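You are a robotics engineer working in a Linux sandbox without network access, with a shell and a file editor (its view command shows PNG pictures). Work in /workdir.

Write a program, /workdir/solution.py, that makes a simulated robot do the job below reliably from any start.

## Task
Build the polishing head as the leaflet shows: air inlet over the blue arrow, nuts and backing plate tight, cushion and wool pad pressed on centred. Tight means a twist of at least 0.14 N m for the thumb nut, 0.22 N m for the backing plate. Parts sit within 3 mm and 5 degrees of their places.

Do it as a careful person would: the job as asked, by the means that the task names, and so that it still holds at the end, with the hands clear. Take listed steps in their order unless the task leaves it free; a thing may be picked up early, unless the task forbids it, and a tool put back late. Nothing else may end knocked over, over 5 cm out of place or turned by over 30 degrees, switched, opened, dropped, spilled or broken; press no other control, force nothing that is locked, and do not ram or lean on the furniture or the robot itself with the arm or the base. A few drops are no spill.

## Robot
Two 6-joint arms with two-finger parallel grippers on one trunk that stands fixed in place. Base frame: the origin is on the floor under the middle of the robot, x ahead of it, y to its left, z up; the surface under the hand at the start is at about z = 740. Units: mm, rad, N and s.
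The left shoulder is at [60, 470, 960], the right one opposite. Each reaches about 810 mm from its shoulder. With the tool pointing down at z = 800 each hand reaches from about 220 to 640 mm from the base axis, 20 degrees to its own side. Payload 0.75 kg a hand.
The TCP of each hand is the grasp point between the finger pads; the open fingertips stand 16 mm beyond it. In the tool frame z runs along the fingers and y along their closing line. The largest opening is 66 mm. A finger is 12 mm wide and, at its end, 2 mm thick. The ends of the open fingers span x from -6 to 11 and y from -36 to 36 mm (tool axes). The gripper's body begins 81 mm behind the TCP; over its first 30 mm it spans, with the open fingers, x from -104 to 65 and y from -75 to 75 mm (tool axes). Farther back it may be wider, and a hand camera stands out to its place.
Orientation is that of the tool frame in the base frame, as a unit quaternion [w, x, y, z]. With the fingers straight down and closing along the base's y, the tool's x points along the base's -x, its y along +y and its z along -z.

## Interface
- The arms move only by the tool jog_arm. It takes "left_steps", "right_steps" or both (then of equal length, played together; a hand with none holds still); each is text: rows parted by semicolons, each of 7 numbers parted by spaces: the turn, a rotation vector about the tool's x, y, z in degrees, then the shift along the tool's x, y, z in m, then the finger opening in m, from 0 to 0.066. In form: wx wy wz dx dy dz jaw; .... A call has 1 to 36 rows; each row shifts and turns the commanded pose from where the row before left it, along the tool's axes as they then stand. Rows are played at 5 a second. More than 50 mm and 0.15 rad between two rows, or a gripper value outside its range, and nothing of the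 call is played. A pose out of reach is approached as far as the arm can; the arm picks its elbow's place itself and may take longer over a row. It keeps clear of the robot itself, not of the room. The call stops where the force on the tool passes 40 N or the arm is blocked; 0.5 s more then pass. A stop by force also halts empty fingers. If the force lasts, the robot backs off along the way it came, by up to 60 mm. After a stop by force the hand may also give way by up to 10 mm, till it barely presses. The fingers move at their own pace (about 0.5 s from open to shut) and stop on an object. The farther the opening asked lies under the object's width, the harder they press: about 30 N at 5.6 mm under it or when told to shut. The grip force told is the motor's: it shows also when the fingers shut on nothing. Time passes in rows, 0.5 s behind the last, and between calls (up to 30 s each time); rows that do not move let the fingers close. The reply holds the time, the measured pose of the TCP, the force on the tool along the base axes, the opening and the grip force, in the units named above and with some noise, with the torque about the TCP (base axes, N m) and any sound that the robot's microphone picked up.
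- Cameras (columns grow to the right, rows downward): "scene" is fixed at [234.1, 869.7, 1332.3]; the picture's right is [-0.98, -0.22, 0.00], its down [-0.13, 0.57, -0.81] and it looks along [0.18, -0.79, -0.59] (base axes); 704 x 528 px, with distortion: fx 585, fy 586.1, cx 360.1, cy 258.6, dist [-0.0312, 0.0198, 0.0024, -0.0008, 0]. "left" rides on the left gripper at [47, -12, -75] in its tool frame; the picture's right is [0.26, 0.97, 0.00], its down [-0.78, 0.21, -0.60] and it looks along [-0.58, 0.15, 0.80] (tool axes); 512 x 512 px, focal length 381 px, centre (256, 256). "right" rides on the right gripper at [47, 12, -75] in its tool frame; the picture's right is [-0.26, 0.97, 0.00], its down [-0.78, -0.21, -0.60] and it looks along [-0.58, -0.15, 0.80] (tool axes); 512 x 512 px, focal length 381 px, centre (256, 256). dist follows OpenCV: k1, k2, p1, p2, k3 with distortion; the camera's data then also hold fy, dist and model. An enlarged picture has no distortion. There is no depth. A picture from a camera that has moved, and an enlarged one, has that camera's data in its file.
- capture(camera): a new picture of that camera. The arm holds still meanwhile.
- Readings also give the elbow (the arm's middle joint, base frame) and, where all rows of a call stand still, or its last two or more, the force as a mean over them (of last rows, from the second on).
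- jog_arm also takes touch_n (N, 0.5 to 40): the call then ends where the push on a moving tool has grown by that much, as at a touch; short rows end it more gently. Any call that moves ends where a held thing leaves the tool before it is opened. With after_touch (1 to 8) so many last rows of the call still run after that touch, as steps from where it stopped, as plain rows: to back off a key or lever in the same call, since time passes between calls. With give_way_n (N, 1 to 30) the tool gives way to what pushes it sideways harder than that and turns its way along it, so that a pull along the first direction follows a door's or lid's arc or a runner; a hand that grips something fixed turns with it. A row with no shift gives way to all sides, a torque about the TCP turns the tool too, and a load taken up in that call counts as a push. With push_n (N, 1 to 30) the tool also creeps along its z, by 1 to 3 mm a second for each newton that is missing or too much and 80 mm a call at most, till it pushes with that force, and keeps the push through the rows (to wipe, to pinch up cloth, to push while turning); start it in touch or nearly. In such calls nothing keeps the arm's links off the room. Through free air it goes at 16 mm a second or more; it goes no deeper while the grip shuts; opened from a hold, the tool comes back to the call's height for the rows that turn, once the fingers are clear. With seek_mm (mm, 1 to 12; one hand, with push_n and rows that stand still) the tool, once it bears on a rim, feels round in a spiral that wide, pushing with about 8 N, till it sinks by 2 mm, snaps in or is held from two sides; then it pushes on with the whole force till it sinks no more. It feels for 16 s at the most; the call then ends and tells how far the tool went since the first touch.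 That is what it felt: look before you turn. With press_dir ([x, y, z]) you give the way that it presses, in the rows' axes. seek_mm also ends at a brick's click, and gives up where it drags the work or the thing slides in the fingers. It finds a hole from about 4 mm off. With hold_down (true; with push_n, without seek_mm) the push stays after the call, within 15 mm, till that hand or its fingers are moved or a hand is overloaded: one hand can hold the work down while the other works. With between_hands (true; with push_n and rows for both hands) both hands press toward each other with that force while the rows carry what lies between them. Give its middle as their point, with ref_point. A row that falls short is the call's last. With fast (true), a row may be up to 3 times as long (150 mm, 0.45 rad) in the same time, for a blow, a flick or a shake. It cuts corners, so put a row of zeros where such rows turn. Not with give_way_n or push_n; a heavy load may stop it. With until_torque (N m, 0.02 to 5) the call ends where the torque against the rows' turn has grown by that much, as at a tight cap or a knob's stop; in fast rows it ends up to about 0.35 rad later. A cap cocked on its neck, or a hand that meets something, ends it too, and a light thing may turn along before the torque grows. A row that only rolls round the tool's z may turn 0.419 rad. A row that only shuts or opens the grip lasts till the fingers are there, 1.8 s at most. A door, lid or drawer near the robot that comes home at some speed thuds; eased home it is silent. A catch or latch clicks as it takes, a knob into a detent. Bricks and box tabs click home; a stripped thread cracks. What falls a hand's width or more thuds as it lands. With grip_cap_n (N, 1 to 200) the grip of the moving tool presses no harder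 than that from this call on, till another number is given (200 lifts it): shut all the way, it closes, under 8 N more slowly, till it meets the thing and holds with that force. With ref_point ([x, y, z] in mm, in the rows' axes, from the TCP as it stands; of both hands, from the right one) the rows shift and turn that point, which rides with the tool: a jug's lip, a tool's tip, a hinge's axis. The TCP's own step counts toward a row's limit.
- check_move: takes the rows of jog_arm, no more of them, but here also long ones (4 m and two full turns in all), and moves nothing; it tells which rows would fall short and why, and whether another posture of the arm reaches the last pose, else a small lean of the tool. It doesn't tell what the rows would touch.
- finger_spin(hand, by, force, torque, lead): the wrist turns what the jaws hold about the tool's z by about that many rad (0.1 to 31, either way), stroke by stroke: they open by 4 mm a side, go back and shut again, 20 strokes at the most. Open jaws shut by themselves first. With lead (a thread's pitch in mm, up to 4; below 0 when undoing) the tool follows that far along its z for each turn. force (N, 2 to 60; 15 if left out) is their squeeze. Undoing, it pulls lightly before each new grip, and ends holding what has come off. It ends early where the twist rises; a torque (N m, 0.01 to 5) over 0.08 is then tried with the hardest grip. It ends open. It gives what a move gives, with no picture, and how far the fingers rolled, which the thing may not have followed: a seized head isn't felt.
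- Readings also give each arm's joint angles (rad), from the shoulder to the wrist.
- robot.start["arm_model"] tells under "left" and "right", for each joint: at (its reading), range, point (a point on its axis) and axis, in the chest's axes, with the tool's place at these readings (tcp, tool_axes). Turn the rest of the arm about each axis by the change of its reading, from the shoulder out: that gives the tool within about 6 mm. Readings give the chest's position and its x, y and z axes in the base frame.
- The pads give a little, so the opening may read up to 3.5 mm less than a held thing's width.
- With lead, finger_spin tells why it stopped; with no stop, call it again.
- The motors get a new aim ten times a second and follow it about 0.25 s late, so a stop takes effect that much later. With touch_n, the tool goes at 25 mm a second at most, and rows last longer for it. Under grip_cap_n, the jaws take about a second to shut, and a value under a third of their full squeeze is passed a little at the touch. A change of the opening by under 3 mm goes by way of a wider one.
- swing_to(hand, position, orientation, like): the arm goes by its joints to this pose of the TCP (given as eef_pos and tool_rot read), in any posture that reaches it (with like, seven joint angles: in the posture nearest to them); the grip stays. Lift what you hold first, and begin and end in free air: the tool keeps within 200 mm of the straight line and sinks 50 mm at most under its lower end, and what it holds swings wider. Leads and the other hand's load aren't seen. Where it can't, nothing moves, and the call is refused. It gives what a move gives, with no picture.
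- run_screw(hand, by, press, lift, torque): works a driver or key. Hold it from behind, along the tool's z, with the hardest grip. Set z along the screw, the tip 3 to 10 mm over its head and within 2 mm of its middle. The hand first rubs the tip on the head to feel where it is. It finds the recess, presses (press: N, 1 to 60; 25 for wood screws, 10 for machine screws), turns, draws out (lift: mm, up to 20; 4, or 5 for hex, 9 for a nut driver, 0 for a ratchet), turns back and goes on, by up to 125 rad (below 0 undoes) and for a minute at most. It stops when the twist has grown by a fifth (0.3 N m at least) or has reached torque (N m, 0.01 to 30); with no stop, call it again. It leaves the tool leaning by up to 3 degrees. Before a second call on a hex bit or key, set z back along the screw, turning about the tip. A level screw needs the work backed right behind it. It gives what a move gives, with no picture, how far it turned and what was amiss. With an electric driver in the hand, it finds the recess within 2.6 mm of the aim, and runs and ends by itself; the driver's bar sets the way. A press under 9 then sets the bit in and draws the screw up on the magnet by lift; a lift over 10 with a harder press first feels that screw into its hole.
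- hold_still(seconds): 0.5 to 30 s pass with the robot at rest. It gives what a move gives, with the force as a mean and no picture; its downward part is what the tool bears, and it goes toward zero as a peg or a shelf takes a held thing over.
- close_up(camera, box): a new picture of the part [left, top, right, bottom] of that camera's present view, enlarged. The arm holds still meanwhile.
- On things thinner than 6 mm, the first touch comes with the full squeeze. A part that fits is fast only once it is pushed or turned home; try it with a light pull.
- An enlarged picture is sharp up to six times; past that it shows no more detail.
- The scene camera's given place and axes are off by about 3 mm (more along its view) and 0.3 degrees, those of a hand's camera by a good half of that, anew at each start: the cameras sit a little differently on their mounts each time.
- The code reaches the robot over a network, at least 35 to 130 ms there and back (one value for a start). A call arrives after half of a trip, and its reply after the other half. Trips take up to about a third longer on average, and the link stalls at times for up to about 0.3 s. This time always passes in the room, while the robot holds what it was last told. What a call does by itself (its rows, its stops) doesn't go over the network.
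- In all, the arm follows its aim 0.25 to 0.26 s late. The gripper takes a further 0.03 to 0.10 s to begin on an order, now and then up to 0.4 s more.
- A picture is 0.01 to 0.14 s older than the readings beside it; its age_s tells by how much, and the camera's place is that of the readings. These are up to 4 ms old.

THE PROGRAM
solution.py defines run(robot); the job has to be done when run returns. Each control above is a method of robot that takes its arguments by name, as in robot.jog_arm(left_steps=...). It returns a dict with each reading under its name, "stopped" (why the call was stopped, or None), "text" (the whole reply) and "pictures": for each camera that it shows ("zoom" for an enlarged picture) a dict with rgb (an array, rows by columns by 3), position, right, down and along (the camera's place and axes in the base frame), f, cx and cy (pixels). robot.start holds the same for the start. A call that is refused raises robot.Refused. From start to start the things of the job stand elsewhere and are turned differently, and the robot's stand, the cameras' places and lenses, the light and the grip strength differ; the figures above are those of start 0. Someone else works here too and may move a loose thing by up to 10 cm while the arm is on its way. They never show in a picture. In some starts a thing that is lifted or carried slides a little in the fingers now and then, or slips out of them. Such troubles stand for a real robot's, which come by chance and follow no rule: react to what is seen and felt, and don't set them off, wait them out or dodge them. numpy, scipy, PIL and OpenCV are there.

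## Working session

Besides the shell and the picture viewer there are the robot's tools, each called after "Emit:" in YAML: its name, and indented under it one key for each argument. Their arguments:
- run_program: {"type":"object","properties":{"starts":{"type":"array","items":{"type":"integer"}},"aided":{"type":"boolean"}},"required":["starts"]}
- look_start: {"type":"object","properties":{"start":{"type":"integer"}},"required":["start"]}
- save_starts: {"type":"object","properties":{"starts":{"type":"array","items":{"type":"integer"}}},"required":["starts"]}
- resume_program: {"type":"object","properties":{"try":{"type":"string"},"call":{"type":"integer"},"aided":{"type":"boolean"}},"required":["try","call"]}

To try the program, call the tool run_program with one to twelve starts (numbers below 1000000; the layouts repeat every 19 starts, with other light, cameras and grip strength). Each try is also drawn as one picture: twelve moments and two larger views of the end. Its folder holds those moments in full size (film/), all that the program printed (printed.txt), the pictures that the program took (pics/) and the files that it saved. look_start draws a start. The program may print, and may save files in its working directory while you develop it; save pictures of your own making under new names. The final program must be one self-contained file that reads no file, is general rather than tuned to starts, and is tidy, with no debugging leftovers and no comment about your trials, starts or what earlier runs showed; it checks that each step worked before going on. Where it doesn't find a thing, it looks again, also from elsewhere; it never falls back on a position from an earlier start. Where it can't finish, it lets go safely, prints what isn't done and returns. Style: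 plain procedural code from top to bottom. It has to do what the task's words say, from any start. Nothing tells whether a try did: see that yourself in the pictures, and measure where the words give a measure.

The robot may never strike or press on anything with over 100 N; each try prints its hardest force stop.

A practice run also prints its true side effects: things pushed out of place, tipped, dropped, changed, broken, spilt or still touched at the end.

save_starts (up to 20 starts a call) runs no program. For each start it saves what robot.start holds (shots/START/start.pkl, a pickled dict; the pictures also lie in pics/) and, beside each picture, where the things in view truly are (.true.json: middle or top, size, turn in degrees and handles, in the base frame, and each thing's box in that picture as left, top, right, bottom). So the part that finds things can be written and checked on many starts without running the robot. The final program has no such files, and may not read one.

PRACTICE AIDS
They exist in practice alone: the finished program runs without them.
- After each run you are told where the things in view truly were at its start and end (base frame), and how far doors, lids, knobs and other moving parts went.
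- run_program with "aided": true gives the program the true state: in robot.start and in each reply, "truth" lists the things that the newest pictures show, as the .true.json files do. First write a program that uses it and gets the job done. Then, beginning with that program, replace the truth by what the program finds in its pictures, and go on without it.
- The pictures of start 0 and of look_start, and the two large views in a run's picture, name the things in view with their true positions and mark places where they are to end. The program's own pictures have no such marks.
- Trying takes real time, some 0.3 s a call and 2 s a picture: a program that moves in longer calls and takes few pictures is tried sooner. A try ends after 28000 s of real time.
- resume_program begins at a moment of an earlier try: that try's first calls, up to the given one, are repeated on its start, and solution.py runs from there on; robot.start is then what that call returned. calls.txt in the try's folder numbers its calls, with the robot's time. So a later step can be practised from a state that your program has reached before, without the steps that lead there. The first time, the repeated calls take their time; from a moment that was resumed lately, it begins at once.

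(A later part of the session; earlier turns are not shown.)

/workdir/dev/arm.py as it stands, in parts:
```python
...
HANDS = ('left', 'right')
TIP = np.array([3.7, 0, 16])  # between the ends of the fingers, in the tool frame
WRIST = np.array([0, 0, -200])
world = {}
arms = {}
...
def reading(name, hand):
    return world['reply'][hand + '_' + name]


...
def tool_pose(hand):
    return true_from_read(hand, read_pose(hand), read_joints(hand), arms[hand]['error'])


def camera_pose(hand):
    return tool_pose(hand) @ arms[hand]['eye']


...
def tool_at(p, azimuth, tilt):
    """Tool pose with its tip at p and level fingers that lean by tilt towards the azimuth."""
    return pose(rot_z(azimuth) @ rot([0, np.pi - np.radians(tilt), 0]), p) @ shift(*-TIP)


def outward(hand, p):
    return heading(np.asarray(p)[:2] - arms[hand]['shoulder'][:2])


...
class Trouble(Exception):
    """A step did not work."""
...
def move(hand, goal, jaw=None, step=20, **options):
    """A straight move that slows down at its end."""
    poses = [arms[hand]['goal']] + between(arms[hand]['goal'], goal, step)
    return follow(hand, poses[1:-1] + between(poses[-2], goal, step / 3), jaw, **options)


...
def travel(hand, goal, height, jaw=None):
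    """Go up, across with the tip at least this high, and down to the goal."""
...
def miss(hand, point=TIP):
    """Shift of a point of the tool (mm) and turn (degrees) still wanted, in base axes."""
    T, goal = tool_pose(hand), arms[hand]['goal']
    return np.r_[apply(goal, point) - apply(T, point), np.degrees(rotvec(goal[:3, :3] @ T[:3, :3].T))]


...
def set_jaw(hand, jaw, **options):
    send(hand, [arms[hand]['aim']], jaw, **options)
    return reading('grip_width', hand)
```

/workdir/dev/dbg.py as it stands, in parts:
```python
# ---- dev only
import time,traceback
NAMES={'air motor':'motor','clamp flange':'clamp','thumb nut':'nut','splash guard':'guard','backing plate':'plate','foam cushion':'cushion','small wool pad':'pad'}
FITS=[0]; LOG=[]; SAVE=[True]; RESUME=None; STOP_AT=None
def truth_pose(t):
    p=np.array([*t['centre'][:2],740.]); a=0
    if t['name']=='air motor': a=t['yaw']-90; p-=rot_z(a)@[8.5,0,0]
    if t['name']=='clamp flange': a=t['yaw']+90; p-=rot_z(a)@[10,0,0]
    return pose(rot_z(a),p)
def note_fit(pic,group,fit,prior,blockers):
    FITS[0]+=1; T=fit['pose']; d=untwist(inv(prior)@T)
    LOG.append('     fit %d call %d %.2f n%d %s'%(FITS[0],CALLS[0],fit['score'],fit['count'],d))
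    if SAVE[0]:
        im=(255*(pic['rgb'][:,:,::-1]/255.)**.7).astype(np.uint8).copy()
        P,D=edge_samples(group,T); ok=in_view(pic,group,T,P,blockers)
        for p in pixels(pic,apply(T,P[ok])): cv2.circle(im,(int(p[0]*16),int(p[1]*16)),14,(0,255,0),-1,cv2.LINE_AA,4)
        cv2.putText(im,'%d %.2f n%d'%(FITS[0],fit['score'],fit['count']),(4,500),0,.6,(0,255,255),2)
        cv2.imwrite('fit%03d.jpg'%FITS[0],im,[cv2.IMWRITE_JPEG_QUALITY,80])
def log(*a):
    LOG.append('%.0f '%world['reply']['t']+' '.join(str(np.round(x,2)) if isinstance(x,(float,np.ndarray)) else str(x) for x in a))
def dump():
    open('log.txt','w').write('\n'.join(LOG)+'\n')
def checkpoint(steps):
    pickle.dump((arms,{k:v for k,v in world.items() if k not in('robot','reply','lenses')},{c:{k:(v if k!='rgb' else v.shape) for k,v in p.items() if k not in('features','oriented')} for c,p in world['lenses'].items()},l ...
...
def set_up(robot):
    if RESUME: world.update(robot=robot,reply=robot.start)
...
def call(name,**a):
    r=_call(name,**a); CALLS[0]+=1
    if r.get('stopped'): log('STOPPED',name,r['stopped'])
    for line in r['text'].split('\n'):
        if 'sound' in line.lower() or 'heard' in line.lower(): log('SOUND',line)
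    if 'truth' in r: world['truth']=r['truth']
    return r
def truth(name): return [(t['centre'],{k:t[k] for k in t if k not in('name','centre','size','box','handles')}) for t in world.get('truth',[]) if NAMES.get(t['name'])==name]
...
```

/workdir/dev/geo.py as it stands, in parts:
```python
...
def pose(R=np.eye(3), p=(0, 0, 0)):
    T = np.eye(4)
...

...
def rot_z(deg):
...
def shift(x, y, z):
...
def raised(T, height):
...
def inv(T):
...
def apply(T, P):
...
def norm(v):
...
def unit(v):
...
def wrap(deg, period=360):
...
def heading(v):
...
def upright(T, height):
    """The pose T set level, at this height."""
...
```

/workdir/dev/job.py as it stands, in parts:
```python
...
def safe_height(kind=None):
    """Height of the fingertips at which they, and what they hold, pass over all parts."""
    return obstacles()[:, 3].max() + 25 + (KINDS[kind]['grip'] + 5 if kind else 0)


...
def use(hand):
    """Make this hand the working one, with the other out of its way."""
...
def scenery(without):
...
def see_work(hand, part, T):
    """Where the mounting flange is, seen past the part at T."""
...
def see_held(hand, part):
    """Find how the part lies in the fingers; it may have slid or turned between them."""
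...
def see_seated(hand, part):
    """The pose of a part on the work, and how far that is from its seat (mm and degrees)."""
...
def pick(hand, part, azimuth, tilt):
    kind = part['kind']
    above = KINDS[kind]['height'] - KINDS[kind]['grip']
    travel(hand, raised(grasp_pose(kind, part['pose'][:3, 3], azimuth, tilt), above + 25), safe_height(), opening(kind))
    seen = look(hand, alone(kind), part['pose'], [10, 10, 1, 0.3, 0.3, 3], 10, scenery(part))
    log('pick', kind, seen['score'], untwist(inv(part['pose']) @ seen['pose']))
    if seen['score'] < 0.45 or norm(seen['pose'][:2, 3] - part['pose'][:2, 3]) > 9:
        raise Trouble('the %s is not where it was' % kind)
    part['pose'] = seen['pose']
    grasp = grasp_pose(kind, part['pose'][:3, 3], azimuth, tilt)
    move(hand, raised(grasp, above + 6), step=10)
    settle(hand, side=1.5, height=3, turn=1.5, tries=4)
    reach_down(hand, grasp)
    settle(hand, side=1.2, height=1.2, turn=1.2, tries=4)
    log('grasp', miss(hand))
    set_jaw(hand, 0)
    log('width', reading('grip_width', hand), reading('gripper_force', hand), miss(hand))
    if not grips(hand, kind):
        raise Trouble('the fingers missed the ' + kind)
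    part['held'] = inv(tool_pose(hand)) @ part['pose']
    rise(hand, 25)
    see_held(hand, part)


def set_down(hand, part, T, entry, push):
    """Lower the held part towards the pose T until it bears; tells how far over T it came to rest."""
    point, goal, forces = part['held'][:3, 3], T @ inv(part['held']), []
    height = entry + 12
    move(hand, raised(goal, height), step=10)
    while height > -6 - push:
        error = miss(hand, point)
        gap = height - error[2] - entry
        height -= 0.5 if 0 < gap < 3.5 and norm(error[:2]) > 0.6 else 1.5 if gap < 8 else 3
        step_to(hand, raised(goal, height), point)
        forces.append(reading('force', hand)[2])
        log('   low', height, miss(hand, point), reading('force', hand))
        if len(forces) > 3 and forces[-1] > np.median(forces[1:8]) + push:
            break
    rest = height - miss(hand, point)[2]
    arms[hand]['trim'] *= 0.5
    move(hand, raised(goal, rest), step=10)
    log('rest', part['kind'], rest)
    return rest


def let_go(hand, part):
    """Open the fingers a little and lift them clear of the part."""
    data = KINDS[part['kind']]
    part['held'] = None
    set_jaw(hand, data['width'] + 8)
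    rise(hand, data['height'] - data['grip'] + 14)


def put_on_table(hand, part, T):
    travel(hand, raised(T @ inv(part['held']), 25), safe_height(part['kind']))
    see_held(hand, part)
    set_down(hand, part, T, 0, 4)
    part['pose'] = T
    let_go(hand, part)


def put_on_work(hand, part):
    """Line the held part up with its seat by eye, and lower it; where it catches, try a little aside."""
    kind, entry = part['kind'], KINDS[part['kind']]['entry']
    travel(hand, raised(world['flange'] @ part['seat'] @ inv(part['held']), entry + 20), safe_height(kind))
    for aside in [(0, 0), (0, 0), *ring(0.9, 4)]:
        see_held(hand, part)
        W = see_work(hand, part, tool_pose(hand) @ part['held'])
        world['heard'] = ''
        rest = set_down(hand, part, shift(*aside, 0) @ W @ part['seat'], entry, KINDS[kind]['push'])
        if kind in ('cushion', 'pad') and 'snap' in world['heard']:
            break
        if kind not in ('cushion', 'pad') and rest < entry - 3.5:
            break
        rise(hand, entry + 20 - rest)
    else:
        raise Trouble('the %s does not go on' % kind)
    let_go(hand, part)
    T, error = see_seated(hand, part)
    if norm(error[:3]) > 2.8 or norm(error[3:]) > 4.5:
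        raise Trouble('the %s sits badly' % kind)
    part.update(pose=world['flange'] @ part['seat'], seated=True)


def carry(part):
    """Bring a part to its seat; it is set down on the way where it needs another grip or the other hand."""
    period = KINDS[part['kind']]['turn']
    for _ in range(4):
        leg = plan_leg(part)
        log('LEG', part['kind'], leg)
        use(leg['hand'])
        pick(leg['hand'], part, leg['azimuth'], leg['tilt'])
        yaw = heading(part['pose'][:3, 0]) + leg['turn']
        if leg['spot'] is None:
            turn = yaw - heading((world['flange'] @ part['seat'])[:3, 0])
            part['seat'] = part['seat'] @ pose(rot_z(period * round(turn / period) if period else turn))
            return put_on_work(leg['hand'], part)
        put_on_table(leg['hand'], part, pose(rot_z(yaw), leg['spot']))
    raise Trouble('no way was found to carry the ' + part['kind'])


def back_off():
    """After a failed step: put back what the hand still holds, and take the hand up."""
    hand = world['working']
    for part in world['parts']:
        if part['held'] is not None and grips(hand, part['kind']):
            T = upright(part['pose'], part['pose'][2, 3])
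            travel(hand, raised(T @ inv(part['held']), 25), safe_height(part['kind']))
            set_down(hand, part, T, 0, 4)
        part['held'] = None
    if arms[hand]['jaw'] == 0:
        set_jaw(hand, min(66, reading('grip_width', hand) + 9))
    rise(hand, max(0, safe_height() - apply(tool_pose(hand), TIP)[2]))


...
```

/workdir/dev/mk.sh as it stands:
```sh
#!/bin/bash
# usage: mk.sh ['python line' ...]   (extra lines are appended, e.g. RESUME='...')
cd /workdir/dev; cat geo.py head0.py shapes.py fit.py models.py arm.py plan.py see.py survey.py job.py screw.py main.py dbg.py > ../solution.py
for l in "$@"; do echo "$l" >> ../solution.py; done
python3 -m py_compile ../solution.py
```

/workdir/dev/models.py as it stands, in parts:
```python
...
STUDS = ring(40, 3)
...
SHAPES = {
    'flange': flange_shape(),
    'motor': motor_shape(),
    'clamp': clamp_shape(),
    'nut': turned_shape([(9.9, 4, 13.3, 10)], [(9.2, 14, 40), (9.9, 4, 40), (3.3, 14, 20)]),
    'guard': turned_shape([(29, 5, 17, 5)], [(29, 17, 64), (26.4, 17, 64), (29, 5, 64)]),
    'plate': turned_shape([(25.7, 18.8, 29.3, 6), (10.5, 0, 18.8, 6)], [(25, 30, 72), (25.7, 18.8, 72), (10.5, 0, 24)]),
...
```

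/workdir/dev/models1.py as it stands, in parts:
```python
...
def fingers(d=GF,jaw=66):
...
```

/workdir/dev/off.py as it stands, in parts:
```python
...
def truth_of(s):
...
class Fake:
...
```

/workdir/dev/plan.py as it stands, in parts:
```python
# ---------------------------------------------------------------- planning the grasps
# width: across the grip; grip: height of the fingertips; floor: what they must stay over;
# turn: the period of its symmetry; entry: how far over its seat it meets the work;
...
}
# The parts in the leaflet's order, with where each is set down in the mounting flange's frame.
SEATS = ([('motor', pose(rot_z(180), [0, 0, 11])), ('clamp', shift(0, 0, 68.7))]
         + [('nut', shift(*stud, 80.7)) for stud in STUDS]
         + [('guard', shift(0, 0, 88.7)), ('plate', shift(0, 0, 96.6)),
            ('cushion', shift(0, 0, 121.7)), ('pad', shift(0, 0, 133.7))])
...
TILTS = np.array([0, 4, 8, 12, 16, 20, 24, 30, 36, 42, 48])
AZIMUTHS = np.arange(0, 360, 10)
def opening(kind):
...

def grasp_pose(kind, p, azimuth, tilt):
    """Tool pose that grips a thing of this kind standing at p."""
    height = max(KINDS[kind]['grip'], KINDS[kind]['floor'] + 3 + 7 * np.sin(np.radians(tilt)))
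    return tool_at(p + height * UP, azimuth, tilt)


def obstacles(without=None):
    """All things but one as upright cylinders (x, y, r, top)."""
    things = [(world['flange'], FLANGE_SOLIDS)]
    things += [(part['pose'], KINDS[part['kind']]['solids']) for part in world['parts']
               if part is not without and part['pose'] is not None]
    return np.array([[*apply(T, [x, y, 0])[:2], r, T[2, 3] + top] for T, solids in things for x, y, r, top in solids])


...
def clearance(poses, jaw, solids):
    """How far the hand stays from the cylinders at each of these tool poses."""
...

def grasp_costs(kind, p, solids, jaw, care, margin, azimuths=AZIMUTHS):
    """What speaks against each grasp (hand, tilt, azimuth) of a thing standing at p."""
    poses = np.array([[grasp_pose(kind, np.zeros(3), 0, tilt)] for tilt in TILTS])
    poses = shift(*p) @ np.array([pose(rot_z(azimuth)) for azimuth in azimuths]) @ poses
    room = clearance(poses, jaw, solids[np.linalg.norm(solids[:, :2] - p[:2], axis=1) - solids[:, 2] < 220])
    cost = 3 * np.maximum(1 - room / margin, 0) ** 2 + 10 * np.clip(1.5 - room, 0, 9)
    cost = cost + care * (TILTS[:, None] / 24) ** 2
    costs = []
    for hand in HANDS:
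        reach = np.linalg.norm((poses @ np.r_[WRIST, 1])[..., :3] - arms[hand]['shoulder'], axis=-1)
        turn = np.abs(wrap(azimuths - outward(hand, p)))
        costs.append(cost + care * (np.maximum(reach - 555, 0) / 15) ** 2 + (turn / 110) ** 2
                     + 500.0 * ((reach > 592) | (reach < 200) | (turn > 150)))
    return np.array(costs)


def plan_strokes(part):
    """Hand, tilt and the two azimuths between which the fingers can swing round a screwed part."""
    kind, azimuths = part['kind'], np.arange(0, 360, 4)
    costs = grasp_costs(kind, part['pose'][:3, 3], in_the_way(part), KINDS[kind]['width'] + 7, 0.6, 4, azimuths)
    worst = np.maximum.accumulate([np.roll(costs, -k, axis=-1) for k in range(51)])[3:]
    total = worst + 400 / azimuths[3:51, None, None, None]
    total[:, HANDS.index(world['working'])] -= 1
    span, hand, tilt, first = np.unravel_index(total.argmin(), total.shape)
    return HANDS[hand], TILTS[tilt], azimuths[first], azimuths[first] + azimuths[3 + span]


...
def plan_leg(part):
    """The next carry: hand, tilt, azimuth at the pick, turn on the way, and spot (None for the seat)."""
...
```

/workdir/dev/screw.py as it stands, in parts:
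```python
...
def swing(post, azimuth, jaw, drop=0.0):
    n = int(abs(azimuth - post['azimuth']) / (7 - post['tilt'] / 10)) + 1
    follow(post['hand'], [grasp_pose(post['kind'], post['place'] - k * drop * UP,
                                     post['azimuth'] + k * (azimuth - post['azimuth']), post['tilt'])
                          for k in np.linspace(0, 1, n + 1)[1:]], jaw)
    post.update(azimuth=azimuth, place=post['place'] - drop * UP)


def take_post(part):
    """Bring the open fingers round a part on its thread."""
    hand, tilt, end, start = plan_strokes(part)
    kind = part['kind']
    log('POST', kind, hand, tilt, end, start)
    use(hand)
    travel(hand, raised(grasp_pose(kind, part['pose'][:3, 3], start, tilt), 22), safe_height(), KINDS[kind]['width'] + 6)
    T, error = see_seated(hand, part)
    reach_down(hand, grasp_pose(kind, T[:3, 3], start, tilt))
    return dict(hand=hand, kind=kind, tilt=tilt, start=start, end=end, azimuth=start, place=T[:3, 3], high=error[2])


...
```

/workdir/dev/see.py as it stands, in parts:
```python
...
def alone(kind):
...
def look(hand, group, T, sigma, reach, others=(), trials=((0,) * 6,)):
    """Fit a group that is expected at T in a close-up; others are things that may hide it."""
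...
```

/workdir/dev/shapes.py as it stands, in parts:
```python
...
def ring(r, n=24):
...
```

View /tmp/m1.png

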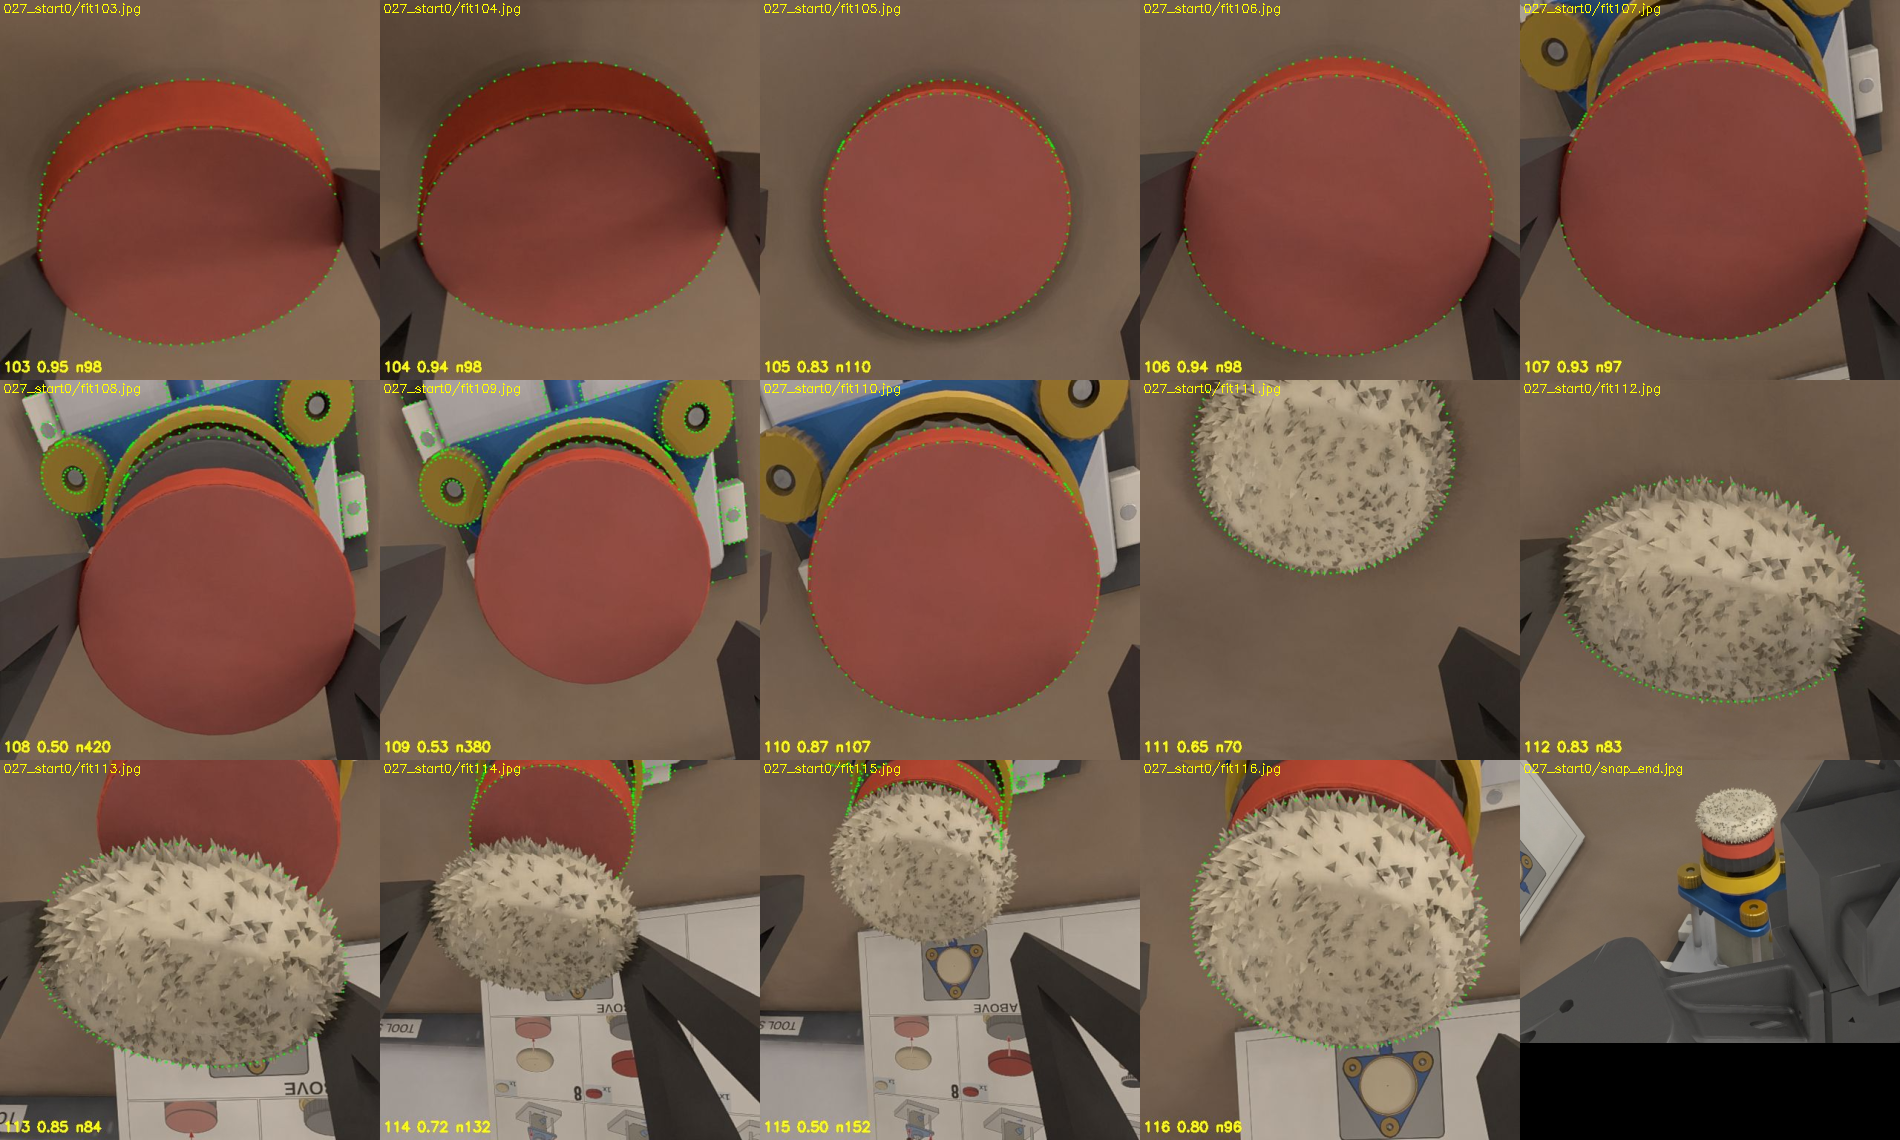

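```bash
cd /workdir/dev; cat > sub.py <<'E'
def sub(f,a,b):
    s=open(f).read(); assert s.count(a)==1,(f,a,s.count(a)); open(f,'w').write(s.replace(a,b))
def cut(f,a,b,new):
    s=open(f).read(); i=s.index(a); j=s.index(b,i+1) if b else len(s); open(f,'w').write(s[:i]+new+s[j:])
E
python3 - <<'E'
from sub import *
cut('plan.py',"# width: across","# The parts in the leaflet","""# width: across the grip; wall: the heights between which the fingers can hold it;
# turn: the period of its symmetry; entry: how far over its seat it meets the work;
# solids: upright cylinders (x, y, r, top) that bound it.

KINDS = {
    'motor': dict(width=23.0, wall=(57.7, 76), height=97, turn=360, entry=8,
                  solids=[(0, 0, 23, 58), (0, 0, 12, 78), (0, 0, 4, 96.5), (32, 0, 9, 37)]),
    'clamp': dict(width=33.5, wall=(6, 19), height=19, turn=120, entry=20,
                  solids=[(0, 0, 31, 6), (0, 0, 17, 19)] + [(*hole * 0.8, 19, 6) for hole in STUDS]),
    'nut': dict(width=19.8, wall=(0, 13), height=14, turn=0, entry=6.3, solids=[(0, 0, 10, 14)]),
    'guard': dict(width=58.0, wall=(0, 17), height=17, turn=0, entry=19.5, solids=[(0, 0, 29, 17)]),
    'plate': dict(width=51.4, wall=(13, 29), height=30, turn=0, entry=11, solids=[(0, 0, 26, 30)]),
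    'cushion': dict(width=52.0, wall=(0, 11), height=12, turn=0, entry=2, solids=[(0, 0, 26, 12)]),
    'pad': dict(width=57.5, wall=(0, 13), height=18, turn=0, entry=2, solids=[(0, 0, 29, 18)]),
}
""")
cut('plan.py',"def grasp_pose","def obstacles",'''def grasp_pose(kind, p, azimuth, tilt, gap=2.2):
    """Tool pose that grips a thing standing at p deeply, with this gap under the fingertips."""
    low, high = KINDS[kind]['wall']
    height = low + gap + 5.2 * np.sin(np.radians(tilt))
    past = 0.6 * (high - height) * np.tan(np.radians(tilt))
    return tool_at(p + rot_z(azimuth) @ [past, 0, height], azimuth, tilt)


def over_tips(kind):
    """How far a gripped thing stands up between the fingers."""
    return KINDS[kind]['height'] - KINDS[kind]['wall'][0] - 2


''')
cut('plan.py',"def grasp_costs","def plan_strokes",'''def posture_costs(hand, poses, care):
    """What speaks against these tool poses: an arm too straight or too low, or a wrist too straight."""
    out = (poses @ np.r_[WRIST, 1])[..., :3] - arms[hand]['shoulder']
    reach = np.linalg.norm(out, axis=-1)
    rise, fold = np.arcsin(out[..., 2] / reach), np.arccos(np.minimum(reach / 606, 1))
    ahead = (unit(out[..., :2]) * poses[..., :2, 2]).sum(axis=-1)
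    bend = ahead * np.sin(rise - fold) - poses[..., 2, 2] * np.cos(rise - fold)
    return (care * (np.maximum(reach - 555, 0) / 15) ** 2 + (np.maximum(0.55 - bend, 0) / 0.12) ** 2
            + 500.0 * ((reach > 592) | (reach < 200) | (rise + fold < 0.2) | (bend < 0.3)))


def grasp_costs(kind, p, solids, jaw, care, margin, gap=2.2, azimuths=AZIMUTHS):
    """What speaks against each grasp (hand, tilt, azimuth) of a thing standing at p."""
    poses = np.array([[grasp_pose(kind, np.zeros(3), 0, tilt, gap)] for tilt in TILTS])
    poses = shift(*p) @ np.array([pose(rot_z(azimuth)) for azimuth in azimuths]) @ poses
    room = clearance(poses, jaw, solids[np.linalg.norm(solids[:, :2] - p[:2], axis=1) - solids[:, 2] < 220])
    cost = 3 * np.maximum(1 - room / margin, 0) ** 2 + 10 * np.clip(1.5 - room, 0, 9)
    cost = cost + care * (TILTS[:, None] / 24) ** 2
    turns = [np.abs(wrap(azimuths - outward(hand, p))) for hand in HANDS]
    return np.array([cost + posture_costs(hand, poses, care) + (turn / 110) ** 2 + 500.0 * (turn > 150)
                     for hand, turn in zip(HANDS, turns)])


''')
sub('plan.py',"+ 7, 0.6, 4, azimuths)","+ 7, 0.6, 4, 4.5, azimuths)")
sub('models.py',"(26.4, 17, 64), (29, 5, 64)])","(26.4, 17, 64), (29, 5, 64)])")
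sub('job.py',"(KINDS[kind]['grip'] + 5 if kind else 0)","(KINDS[kind]['wall'][0] + 10 if kind else 0)")
sub('job.py',"""    above = KINDS[kind]['height'] - KINDS[kind]['grip']
    travel(hand, raised(grasp_pose(kind, part['pose'][:3, 3], azimuth, tilt), above + 25), safe_height(), opening(kind))
    seen = look(hand, alone(kind), part['pose'], [10, 10, 1, 0.3, 0.3, 3], 10, scenery(part))
""","""    above = over_tips(kind)
    travel(hand, raised(grasp_pose(kind, part['pose'][:3, 3], azimuth, tilt), above + 20), safe_height(), opening(kind))
    seen = look(hand, alone(kind), part['pose'], [10, 10, 1.5, 0.3, 0.3, 3], 10, scenery(part),
                [(0, 0, z, 0, 0, 0) for z in (-4, -2, 0, 2, 4)])
""")
sub('job.py',"""    rest = height - miss(hand, point)[2]
    arms[hand]['trim'] *= 0.5
    move(hand, raised(goal, rest), step=10)
    log('rest', part['kind'], rest)
    return rest
""","""    log('rest', part['kind'], height - miss(hand, point)[2])
    return height - miss(hand, point)[2]


def ease_off(hand):
    """Stop pressing, and stay where the tool has come to rest."""
    arms[hand]['trim'] *= 0.5
    rise(hand, -miss(hand)[2])
""")
sub('job.py',"""    data = KINDS[part['kind']]
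    part['held'] = None
    set_jaw(hand, data['width'] + 8)
    rise(hand, data['height'] - data['grip'] + 14)
""","""    part['held'] = None
    set_jaw(hand, KINDS[part['kind']]['width'] + 8)
    log('open', miss(hand), reading('force', hand))
    rise(hand, over_tips(part['kind']) + 12 + max(0, -miss(hand)[2]))
""")
cut('job.py',"def put_on_table","def carry",'''def put_on_table(hand, part, T):
    travel(hand, raised(T @ inv(part['held']), 25), safe_height(part['kind']))
    see_held(hand, part)
    set_down(hand, part, T, 0, 4)
    ease_off(hand)
    part['pose'] = T
    let_go(hand, part)


def put_on_work(hand, part):
    """Line the held part up with its seat by eye, and lower it; where it catches, try a little aside."""
    kind, entry = part['kind'], KINDS[part['kind']]['entry']
    clings = kind in ('cushion', 'pad')
    travel(hand, raised(world['flange'] @ part['seat'] @ inv(part['held']), entry + 20), safe_height(kind))
    for aside in [(0, 0), (0, 0), *ring(0.9, 4)]:
        see_held(hand, part)
        W = see_work(hand, part, tool_pose(hand) @ part['held'])
        world['heard'] = ''
        rest = set_down(hand, part, shift(*aside, 0) @ W @ part['seat'], entry, 9 if clings else 6)
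        if clings and 'snap' in world['heard']:
            break
        ease_off(hand)
        if not clings and rest < entry - 3.5:
            break
        rise(hand, entry + 20 - rest)
    else:
        raise Trouble('the %s does not go on' % kind)
    let_go(hand, part)
    T, error = see_seated(hand, part)
    if norm(error[:3]) > 2.8 or norm(error[3:]) > 4.5:
        raise Trouble('the %s sits badly' % kind)
    part.update(pose=world['flange'] @ part['seat'], seated=True)


''')
sub('job.py',"""            set_down(hand, part, T, 0, 4)
        part['held']""","""            set_down(hand, part, T, 0, 4)
            ease_off(hand)
        part['held']""")
sub('job.py',"""    hand = world['working']
    for part in world['parts']:
""","""    hand = world['working']
    call('hold_still', seconds=1.0)
    for part in world['parts']:
""")
sub('screw.py',"""post['azimuth']), post['tilt'])""","""post['azimuth']), post['tilt'], 4.5)""")
sub('screw.py',"start, tilt), 22)","start, tilt, 4.5), 22)")
sub('screw.py',"T[:3, 3], start, tilt))","T[:3, 3], start, tilt, 4.5))")
sub('dbg.py',"""    if SAVE[0]:
""","""    kinds=lambda g:[(next((k for k in SHAPES if SHAPES[k] is s),'hand'),A) for s,A in g]
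    RECORD.append(dict(n=FITS[0],group=kinds(group),blockers=kinds(blockers),prior=prior,fit=fit['pose'],score=fit['score'],jaw=reading('grip_width',world['working']),camera=camera_pose(world['working']),flange=world['flange'],truth=world.get('truth'),by=sys._getframe(2).f_code.co_name))
    if SAVE[0]:
""")
sub('dbg.py',"import time,traceback","import time,traceback,sys\nRECORD=[]")
sub('dbg.py',"def dump():\n","def dump():\n    pickle.dump(RECORD,open('fits.pkl','wb'))\n")
sub('dbg.py',"if r.get('stopped'): log('STOPPED',name,r['stopped'])","if r.get('stopped'): log('STOPPED',name,r['stopped'],reading('grip_width',world['working']),apply(tool_pose(world['working']),TIP))")
E
cat > x2.py <<'E'
def run_down(part): pass
def tighten(part): pass
SEATS[-2:]=[(k,raised(T,4.9)) for k,T in SEATS[-2:]]
_find_parts=find_parts
def find_parts(*a):
    _find_parts(*a)
    for p in world['parts']:
        if p['pose'] is None: log('MISSING',p['kind'],truth(p['kind']))
_views=views
def views(rounds): return _views(1 if any(p['pose'] is not None for p in world['parts']) or world.get('found') else rounds)
_mount=mount
def mount(part):
    world['found']=True
    if part['pose'] is None and part.get('tries',0)>=2: world['gone']=True; return
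    part['tries']=part.get('tries',0)+1
    if world.get('gone'):
        if part['pose'] is None: return
        leg=plan_leg(part); use(leg['hand']); log('LEG',part['kind'],leg)
        try: pick(leg['hand'],part,leg['azimuth'],leg['tilt']); put_on_table(leg['hand'],part,upright(part['pose'],part['pose'][2,3]))
        except Trouble: back_off(); part['pose']=None; raise
    else: _mount(part)
E
./mk.sh "$(cat x2.py)"; python3 - <<'E'
exec(open('off.py').read())
import types
for s in range(19):
    set_up(Fake(s)); TR=truth_of(s); F=[t for t in TR if t['name']=='mounting flange'][0]['centre']
    pool=[t for t in TR if t['name'] in NAMES]; parts=[]
    for k,seat in SEATS:
        t=[t for t in pool if NAMES[t['name']]==k][0]; pool.remove(t); parts.append(dict(kind=k,seat=seat,pose=truth_pose(t),seated=False))
    world.update(flange=shift(F[0],F[1],740),parts=parts,furniture=np.zeros((0,4)),working='left'); out=[]
    for p in parts:
        o=p['kind'][:3]+':'
        for _ in range(4):
            l=plan_leg(p); o+='%s%d'%(l['hand'][0],l['tilt'])+('!%d'%l['cost'] if l['cost']>14 else '')
            if l['spot'] is None: break
            p['pose']=pose(rot_z(heading(p['pose'][:3,0])+l['turn']),l['spot'])
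        p['pose']=world['flange']@p['seat']; out.append(o)
        if p is parts[4]:
            for n in parts[2:5]: n['pose']=raised(n['pose'],-6)
            for n in parts[2:5]: h,t,a,b=plan_strokes(n); out.append('[%s%d/%d]'%(h[0],t,b-a))
        if p['kind']=='plate': p['pose']=raised(p['pose'],-5); h,t,a,b=plan_strokes(p); out.append('[%s%d/%d]'%(h[0],t,b-a))
    print(s,int(F[1]),' '.join(out))
E
```

```text
0 170 mot:l4 cla:l0 nut:l4 nut:l12 nut:l0 [l4/180] [l0/192] [l0/200] gua:l0 pla:r0l0 [l0/200] cus:r16l0 pad:l30
1 -80 mot:r12 cla:l0r8 nut:l0r16 nut:l30 nut:r0 [r16/52] [l42/88] [r4/168] gua:l8r12 pla:r12 [r20/124] cus:r12 pad:r20
2 -80 mot:r8 cla:l42 nut:r16 nut:l30 nut:r0 [r16/52] [l42/88] [r4/168] gua:l0r8 pla:r12 [r20/124] cus:r12 pad:r12
3 120 mot:l36l4 cla:l4 nut:r0l12 nut:l0 nut:l4 [l4/136] [l0/192] [l0/200] gua:l36 pla:l8 [l0/200] cus:r16l4 pad:r4l4
4 170 mot:l0 cla:l0 nut:l4 nut:l16 nut:l16 [l4/180] [l0/192] [l0/200] gua:l12 pla:l0 [l0/200] cus:l36 pad:r0l0
5 20 mot:l20 cla:l20 nut:r36 nut:r30 nut:r16 [l36/28] [l20/132] [r30/112] gua:l20 pla:r30 [l36/108] cus:r30 pad:l24
6 120 mot:l12 cla:l4 nut:l30 nut:l0 nut:l30 [l4/136] [l0/192] [l0/200] gua:l4 pla:r0l4 [l0/200] cus:l42 pad:r0l4
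7 120 mot:l4 cla:l4 nut:l12 nut:r16l0 nut:r42 [l4/136] [l0/192] [l0/200] gua:l4 pla:l12 [l0/200] cus:l36 pad:r8l4
8 70 mot:r42l12 cla:l12 nut:r4l20 nut:r0l4 nut:r30 [l16/48] [l0/200] [r42/92] gua:l12 pla:l12 [l24/124] cus:l16 pad:l16
9 120 mot:l4 cla:l16 nut:l30 nut:l12 nut:l4 [l4/136] [l0/192] [l0/200] gua:l4 pla:l20 [l0/200] cus:r24l4 pad:r0l8
10 120 mot:l4 cla:l4 nut:r12l12 nut:l4 nut:r0l4 [l4/136] [l0/192] [l0/200] gua:l4 pla:l20 [l0/200] cus:r0l4 pad:l36
11 70 mot:l12 cla:l12 nut:r20l20 nut:l8 nut:l30!19 [l16/48] [l0/200] [r42/92] gua:l12 pla:l24 [l24/124] cus:r0l12 pad:r8l12
12 70 mot:l12 cla:l16 nut:l20 nut:l30 nut:r30 [l16/48] [l0/200] [r42/92] gua:l12 pla:l12 [l24/124] cus:l30 pad:r8l12
13 20 mot:l20 cla:l20 nut:r36 nut:r30 nut:r16 [l36/28] [l20/132] [r30/112] gua:l20 pla:l20 [l36/108] cus:r30 pad:r30
14 70 mot:l12 cla:l12 nut:l20 nut:r20l4 nut:r30 [l16/48] [l0/200] [r42/92] gua:l12 pla:r4l12 [l24/124] cus:r0l12 pad:r8l12
15 120 mot:l4 cla:l4 nut:l12 nut:l16 nut:l12 [l4/136] [l0/192] [l0/200] gua:l4 pla:l4 [l0/200] cus:l20 pad:r4l4
16 -80 mot:l20r8 cla:l4r8 nut:r20 nut:r12 nut:r0 [r16/52] [l42/88] [r4/168] gua:l42 pla:r30 [r20/124] cus:r12 pad:r12
17 170 mot:l0 cla:l0 nut:l4 nut:l20 nut:r20l0 [l4/180] [l0/192] [l0/200] gua:l0 pla:l12 [l0/200] cus:l36 pad:r0l0
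18 170 mot:l0 cla:l0 nut:r36l4 nut:r12l0 nut:r12l0 [l4/180] [l0/192] [l0/200] gua:l0 pla:l16 [l0/200] cus:l0 pad:r0l0  File "<stdin>", line 72
    ""","""    log('rest', part['kind'], height - miss(hand, point)[2])
        ^^^^^^^^^^^^^^^^^^^^^^^^^^^^^^^^^^^^^^^^^^^^^^^^^^^^^^^^^^^^^^^
SyntaxError: invalid syntax. Perhaps you forgot a comma?
```

```bash
cd /workdir/dev; python3 - <<'E'
from sub import *
cut('plan.py',"# width: across","# The parts in the leaflet","""# width: across the grip; wall: the heights between which the fingers can hold it;
# turn: the period of its symmetry; entry: how far over its seat it meets the work;
# solids: upright cylinders (x, y, r, top) that bound it.

KINDS = {
    'motor': dict(width=23.0, wall=(57.7, 76), height=97, turn=360, entry=8,
                  solids=[(0, 0, 23, 58), (0, 0, 12, 78), (0, 0, 4, 96.5), (32, 0, 9, 37)]),
    'clamp': dict(width=33.5, wall=(6, 19), height=19, turn=120, entry=20,
                  solids=[(0, 0, 31, 6), (0, 0, 17, 19)] + [(*hole * 0.8, 19, 6) for hole in STUDS]),
    'nut': dict(width=19.8, wall=(0, 13), height=14, turn=0, entry=6.3, solids=[(0, 0, 10, 14)]),
    'guard': dict(width=58.0, wall=(0, 17), height=17, turn=0, entry=19.5, solids=[(0, 0, 29, 17)]),
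    'plate': dict(width=51.4, wall=(13, 29), height=30, turn=0, entry=11, solids=[(0, 0, 26, 30)]),
    'cushion': dict(width=52.0, wall=(0, 11), height=12, turn=0, entry=2, solids=[(0, 0, 26, 12)]),
    'pad': dict(width=57.5, wall=(0, 13), height=18, turn=0, entry=2, solids=[(0, 0, 29, 18)]),
}
""")
cut('plan.py',"def grasp_pose","def obstacles",'''def grasp_pose(kind, p, azimuth, tilt, gap=2.2):
    """Tool pose that grips a thing standing at p deeply, with this gap under the fingertips."""
    low, high = KINDS[kind]['wall']
    height = low + gap + 5.2 * np.sin(np.radians(tilt))
    past = 0.6 * (high - height) * np.tan(np.radians(tilt))
    return tool_at(p + rot_z(azimuth) @ [past, 0, height], azimuth, tilt)


def over_tips(kind):
    """How far a gripped thing stands up between the fingers."""
    return KINDS[kind]['height'] - KINDS[kind]['wall'][0] - 2


''')
cut('plan.py',"def grasp_costs","def plan_strokes",'''def posture_costs(hand, poses, care):
    """What speaks against these tool poses: an arm too straight or too low, or a wrist too straight."""
    out = (poses @ np.r_[WRIST, 1])[..., :3] - arms[hand]['shoulder']
    reach = np.linalg.norm(out, axis=-1)
    slope, fold = np.arcsin(out[..., 2] / reach), np.arccos(np.minimum(reach / 606, 1))
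    ahead = (unit(out[..., :2]) * poses[..., :2, 2]).sum(axis=-1)
    bend = ahead * np.sin(slope - fold) - poses[..., 2, 2] * np.cos(slope - fold)
    return (care * (np.maximum(reach - 555, 0) / 15) ** 2 + (np.maximum(0.55 - bend, 0) / 0.12) ** 2
            + 500.0 * ((reach > 592) | (reach < 200) | (slope + fold < 0.2) | (bend < 0.3)))


def grasp_costs(kind, p, solids, jaw, care, margin, gap=2.2, azimuths=AZIMUTHS):
    """What speaks against each grasp (hand, tilt, azimuth) of a thing standing at p."""
    poses = np.array([[grasp_pose(kind, np.zeros(3), 0, tilt, gap)] for tilt in TILTS])
    poses = shift(*p) @ np.array([pose(rot_z(azimuth)) for azimuth in azimuths]) @ poses
    room = clearance(poses, jaw, solids[np.linalg.norm(solids[:, :2] - p[:2], axis=1) - solids[:, 2] < 220])
    cost = 3 * np.maximum(1 - room / margin, 0) ** 2 + 10 * np.clip(1.5 - room, 0, 9)
    cost = cost + care * (TILTS[:, None] / 24) ** 2
    turns = [np.abs(wrap(azimuths - outward(hand, p))) for hand in HANDS]
    return np.array([cost + posture_costs(hand, poses, care) + (turn / 110) ** 2 + 500.0 * (turn > 150)
                     for hand, turn in zip(HANDS, turns)])


''')
sub('plan.py',"+ 7, 0.6, 4, azimuths)","+ 7, 0.6, 4, 4.5, azimuths)")
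sub('job.py',"(KINDS[kind]['grip'] + 5 if kind else 0)","(KINDS[kind]['wall'][0] + 10 if kind else 0)")
sub('job.py',"""    above = KINDS[kind]['height'] - KINDS[kind]['grip']
    travel(hand, raised(grasp_pose(kind, part['pose'][:3, 3], azimuth, tilt), above + 25), safe_height(), opening(kind))
    seen = look(hand, alone(kind), part['pose'], [10, 10, 1, 0.3, 0.3, 3], 10, scenery(part))
""","""    above = over_tips(kind)
    travel(hand, raised(grasp_pose(kind, part['pose'][:3, 3], azimuth, tilt), above + 20), safe_height(), opening(kind))
    seen = look(hand, alone(kind), part['pose'], [10, 10, 1.5, 0.3, 0.3, 3], 10, scenery(part),
                [(0, 0, z, 0, 0, 0) for z in (-4, -2, 0, 2, 4)])
""")
cut('job.py',"    rest = height - miss(hand, point)[2]","def carry",'''    log('rest', part['kind'], height - miss(hand, point)[2])
    return height - miss(hand, point)[2]


def ease_off(hand):
    """Stop pressing, and stay where the tool has come to rest."""
    arms[hand]['trim'] *= 0.5
    rise(hand, -miss(hand)[2])


def let_go(hand, part):
    """Open the fingers a little and lift them clear of the part."""
    part['held'] = None
    set_jaw(hand, KINDS[part['kind']]['width'] + 8)
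    log('open', miss(hand), reading('force', hand))
    rise(hand, over_tips(part['kind']) + 12 + max(0, -miss(hand)[2]))


def put_on_table(hand, part, T):
    travel(hand, raised(T @ inv(part['held']), 25), safe_height(part['kind']))
    see_held(hand, part)
    set_down(hand, part, T, 0, 4)
    ease_off(hand)
    part['pose'] = T
    let_go(hand, part)


def put_on_work(hand, part):
    """Line the held part up with its seat by eye, and lower it; where it catches, try a little aside."""
    kind, entry = part['kind'], KINDS[part['kind']]['entry']
    clings = kind in ('cushion', 'pad')
    travel(hand, raised(world['flange'] @ part['seat'] @ inv(part['held']), entry + 20), safe_height(kind))
    for aside in [(0, 0), (0, 0), *ring(0.9, 4)]:
        see_held(hand, part)
        W = see_work(hand, part, tool_pose(hand) @ part['held'])
        world['heard'] = ''
        rest = set_down(hand, part, shift(*aside, 0) @ W @ part['seat'], entry, 9 if clings else 6)
        if clings and 'snap' in world['heard']:
            break
        ease_off(hand)
        if not clings and rest < entry - 3.5:
            break
        rise(hand, entry + 20 - rest)
    else:
        raise Trouble('the %s does not go on' % kind)
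    let_go(hand, part)
    T, error = see_seated(hand, part)
    if norm(error[:3]) > 2.8 or norm(error[3:]) > 4.5:
        raise Trouble('the %s sits badly' % kind)
    part.update(pose=world['flange'] @ part['seat'], seated=True)


''')
sub('job.py',"""            set_down(hand, part, T, 0, 4)
        part['held']""","""            set_down(hand, part, T, 0, 4)
            ease_off(hand)
        part['held']""")
sub('job.py',"""    hand = world['working']
    for part in world['parts']:
""","""    hand = world['working']
    call('hold_still', seconds=1.0)
    for part in world['parts']:
""")
sub('screw.py',"""post['azimuth']), post['tilt'])""","""post['azimuth']), post['tilt'], 4.5)""")
sub('screw.py',"start, tilt), 22)","start, tilt, 4.5), 22)")
sub('screw.py',"T[:3, 3], start, tilt))","T[:3, 3], start, tilt, 4.5))")
sub('dbg.py',"""    if SAVE[0]:
""","""    kinds=lambda g:[(next((k for k in SHAPES if SHAPES[k] is s),'hand'),A) for s,A in g]
    RECORD.append(dict(n=FITS[0],group=kinds(group),blockers=kinds(blockers),prior=prior,fit=fit['pose'],score=fit['score'],jaw=reading('grip_width',world['working']),camera=camera_pose(world['working']),flange=world['flange'],truth=world.get('truth'),by=sys._getframe(2).f_code.co_name))
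    if SAVE[0]:
""")
sub('dbg.py',"import time,traceback","import time,traceback,sys\nRECORD=[]")
sub('dbg.py',"def dump():\n","def dump():\n    pickle.dump(RECORD,open('fits.pkl','wb'))\n")
sub('dbg.py',"if r.get('stopped'): log('STOPPED',name,r['stopped'])","if r.get('stopped'): log('STOPPED',name,r['stopped'],reading('grip_width',world['working']),apply(tool_pose(world['working']),TIP))")
E
./mk.sh "$(cat x2.py)"; cat > plantest.py <<'E'
exec(open('/workdir/dev/off.py').read())
for s in range(19):
    set_up(Fake(s)); TR=truth_of(s); F=[t for t in TR if t['name']=='mounting flange'][0]['centre']
    pool=[t for t in TR if t['name'] in NAMES]; parts=[]
    for k,seat in SEATS:
        t=[t for t in pool if NAMES[t['name']]==k][0]; pool.remove(t); parts.append(dict(kind=k,seat=seat,pose=truth_pose(t),seated=False))
    world.update(flange=shift(F[0],F[1],740),parts=parts,furniture=np.zeros((0,4)),working='left'); out=[]
    for p in parts:
        o=p['kind'][:3]+':'
        for _ in range(4):
            l=plan_leg(p); o+='%s%d'%(l['hand'][0],l['tilt'])+('!%d'%l['cost'] if l['cost']>14 else '')
            if l['spot'] is None: break
            p['pose']=pose(rot_z(heading(p['pose'][:3,0])+l['turn']),l['spot'])
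        p['pose']=world['flange']@p['seat']; out.append(o)
        if p is parts[4]:
            for n in parts[2:5]: n['pose']=raised(n['pose'],-6)
            for n in parts[2:5]: h,t,a,b=plan_strokes(n); out.append('[%s%d/%d]'%(h[0],t,b-a))
        if p['kind']=='plate': p['pose']=raised(p['pose'],-5); h,t,a,b=plan_strokes(p); out.append('[%s%d/%d]'%(h[0],t,b-a))
    print(s,int(F[1]),' '.join(out))
E
python3 plantest.py
```

```text
0 170 mot:l4 cla:l0 nut:l4 nut:l12 nut:l0 [l4/200] [l4/164] [l0/200] gua:l0 pla:r0l0 [l0/200] cus:r20l0 pad:l30
1 -80 mot:r12 cla:l0r8 nut:l0r16 nut:l30 nut:r0 [r20/52] [l36/80] [r4/196] gua:l8r12 pla:r12 [r20/124] cus:r12 pad:r20
2 -80 mot:r8 cla:l24r12 nut:r16 nut:l30 nut:r0 [r20/52] [l36/80] [r4/196] gua:l0r12 pla:r12 [r20/124] cus:r12 pad:r12
3 120 mot:l36 cla:l4 nut:r0l12 nut:l0 nut:l4 [l4/136] [l4/164] [l0/200] gua:l30 pla:l8 [l0/200] cus:r16l4 pad:r4l4
4 170 mot:l0 cla:l0 nut:l4 nut:l16 nut:l16 [l4/200] [l4/164] [l0/200] gua:l12 pla:l0 [l0/200] cus:l36 pad:r0l0
5 20 mot:l20 cla:l20 nut:r36 nut:r30 nut:r16 [l42/28] [l20/124] [r30/112] gua:l20 pla:r30 [l36/108] cus:r30 pad:l24
6 120 mot:l12 cla:l4 nut:l30 nut:l0 nut:r0l4 [l4/136] [l4/164] [l0/200] gua:l4 pla:r0l4 [l0/200] cus:l36!509 pad:r0l4
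7 120 mot:l4 cla:l4 nut:l12 nut:r20l0 nut:r36 [l4/136] [l4/164] [l0/200] gua:l4 pla:l16 [l0/200] cus:l36!21 pad:r8l4
8 70 mot:r36l12 cla:l12 nut:r4l20 nut:r0l4 nut:r30 [l20/48] [l4/168] [r36/84] gua:l12 pla:l12 [l24/124] cus:l16 pad:l16
9 120 mot:l4 cla:l16 nut:l30 nut:l12 nut:l4 [l4/136] [l4/164] [l0/200] gua:l4 pla:l24 [l0/200] cus:r24l4 pad:r0l4
10 120 mot:l4 cla:l4 nut:r12l12 nut:l4 nut:r0l4 [l4/136] [l4/164] [l0/200] gua:l4 pla:l24 [l0/200] cus:r0l4 pad:r0l4
11 70 mot:l12 cla:l12 nut:r20l20 nut:l8 nut:l36 [l20/48] [l4/168] [r36/84] gua:l12 pla:l24 [l24/124] cus:r0l12 pad:r8l12
12 70 mot:l12 cla:l16 nut:l20 nut:r0l4 nut:r30 [l20/48] [l4/168] [r36/84] gua:l12 pla:l12 [l24/124] cus:l30 pad:r8l12
13 20 mot:l24 cla:l20 nut:r36 nut:r0l12 nut:r16 [l42/28] [l20/124] [r30/112] gua:l20 pla:l20 [l36/108] cus:r30 pad:r30
14 70 mot:l12 cla:l12 nut:l20 nut:r20l4 nut:r30 [l20/48] [l4/168] [r36/84] gua:l12 pla:r4l12 [l24/124] cus:r0l12 pad:r8l12
15 120 mot:l0 cla:l4 nut:l12 nut:l16 nut:l12 [l4/136] [l4/164] [l0/200] gua:l4 pla:l4 [l0/200] cus:l20 pad:r4l4
16 -80 mot:l24r8 cla:l4r8 nut:r20 nut:r12 nut:r0 [r20/52] [l36/80] [r4/196] gua:l36r12 pla:r30 [r20/124] cus:r12 pad:r12
17 170 mot:l0 cla:l0 nut:l4 nut:l20 nut:r20l0 [l4/200] [l4/164] [l0/200] gua:l4 pla:l12 [l0/200] cus:l30 pad:r0l0
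18 170 mot:l0 cla:l0 nut:r36l4 nut:r12l0 nut:r12l0 [l4/200] [l4/164] [l0/200] gua:l0 pla:l16 [l0/200] cus:l0 pad:r0l0
```

```bash
cd /workdir/dev; cat > /tmp/t.py <<'E'
exec(open('/workdir/dev/off.py').read())
set_up(Fake(6)); parts=[dict(kind=k,seat=seat,pose=shift(490,120,740)@seat) for k,seat in SEATS[:7]]
world.update(flange=shift(490,120,740),parts=parts,furniture=np.zeros((0,4)),working='left')
TILTS=np.array([30,33,36,39,42,45,48,51,54,57,60])
p=np.array([613,9,740.]); S=obstacles()
for h in HANDS:
  for az in (outward(h,p)+np.array([-20,-10,0,10,20])):
    P=np.array([grasp_pose('cushion',p,az,t) for t in TILTS]); out=(P@np.r_[WRIST,1])[:,:3]-arms[h]['shoulder']; r=np.linalg.norm(out,axis=1)
    print(h,int(az),'reach',r.astype(int),'up',np.degrees(np.arcsin(out[:,2]/r)+np.arccos(np.minimum(r/606,1))).astype(int),'room',clearance(P,66,S).astype(int))
E
python3 /tmp/t.py
```

```text
left -59 reach [624 616 608 600 593 586 580 575 570 566 562] up [-2 -2 -3  3  6  8 10 10 11 11 11] room [ 11  14  17  13   6  -1  -9 -17 -24 -28 -29]
left -49 reach [619 610 601 593 585 578 571 565 560 555 552] up [-2 -2  3  7  9 11 12 13 13 13 13] room [ 11  15  18  13   6  -1  -9 -17 -25 -31 -34]
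left -39 reach [617 608 599 591 583 575 568 562 557 552 548] up [-2 -3  4  8 10 12 13 14 14 14 14] room [ 10  14  17  11   4  -3  -8 -12 -15 -25 -32]
left -29 reach [619 610 601 593 585 578 571 565 560 555 552] up [-2 -2  3  7  9 11 12 13 13 13 13] room [ 12  13  15  11   8   3  -2  -7 -13 -20 -29]
left -19 reach [624 616 608 600 593 586 580 575 570 566 562] up [-2 -2 -3  3  6  8 10 10 11 11 11] room [ 23  21  19  13   8   3  -2  -7 -12 -18 -21]
right 20 reach [636 628 619 612 605 598 592 586 581 577 574] up [-2 -2 -3 -4 -1  3  5  7  7  8  8] room [12 12 11 11  9  7  4  3  3  3  3]
right 30 reach [631 622 613 605 597 590 583 577 572 567 563] up [-2 -2 -3 -1  4  7  9 10 10 11 11] room [16 16 14 13 13 13 14 14 14 14 14]
right 40 reach [629 620 611 602 594 587 580 574 568 564 560] up [-2 -2 -3  1  6  8 10 11 11 11 11] room [22 23 24 24 24 23 21 20 19 20 20]
right 50 reach [631 622 613 605 597 590 583 577 572 567 563] up [-2 -2 -3 -1  4  7  9 10 10 11 11] room [27 27 27 26 26 27 27 26 25 25 25]
right 60 reach [636 628 619 612 605 598 592 586 581 577 574] up [-2 -2 -3 -4 -1  3  5  7  7  8  8] room [28 28 28 28 28 28 29 30 31 32 33]
```

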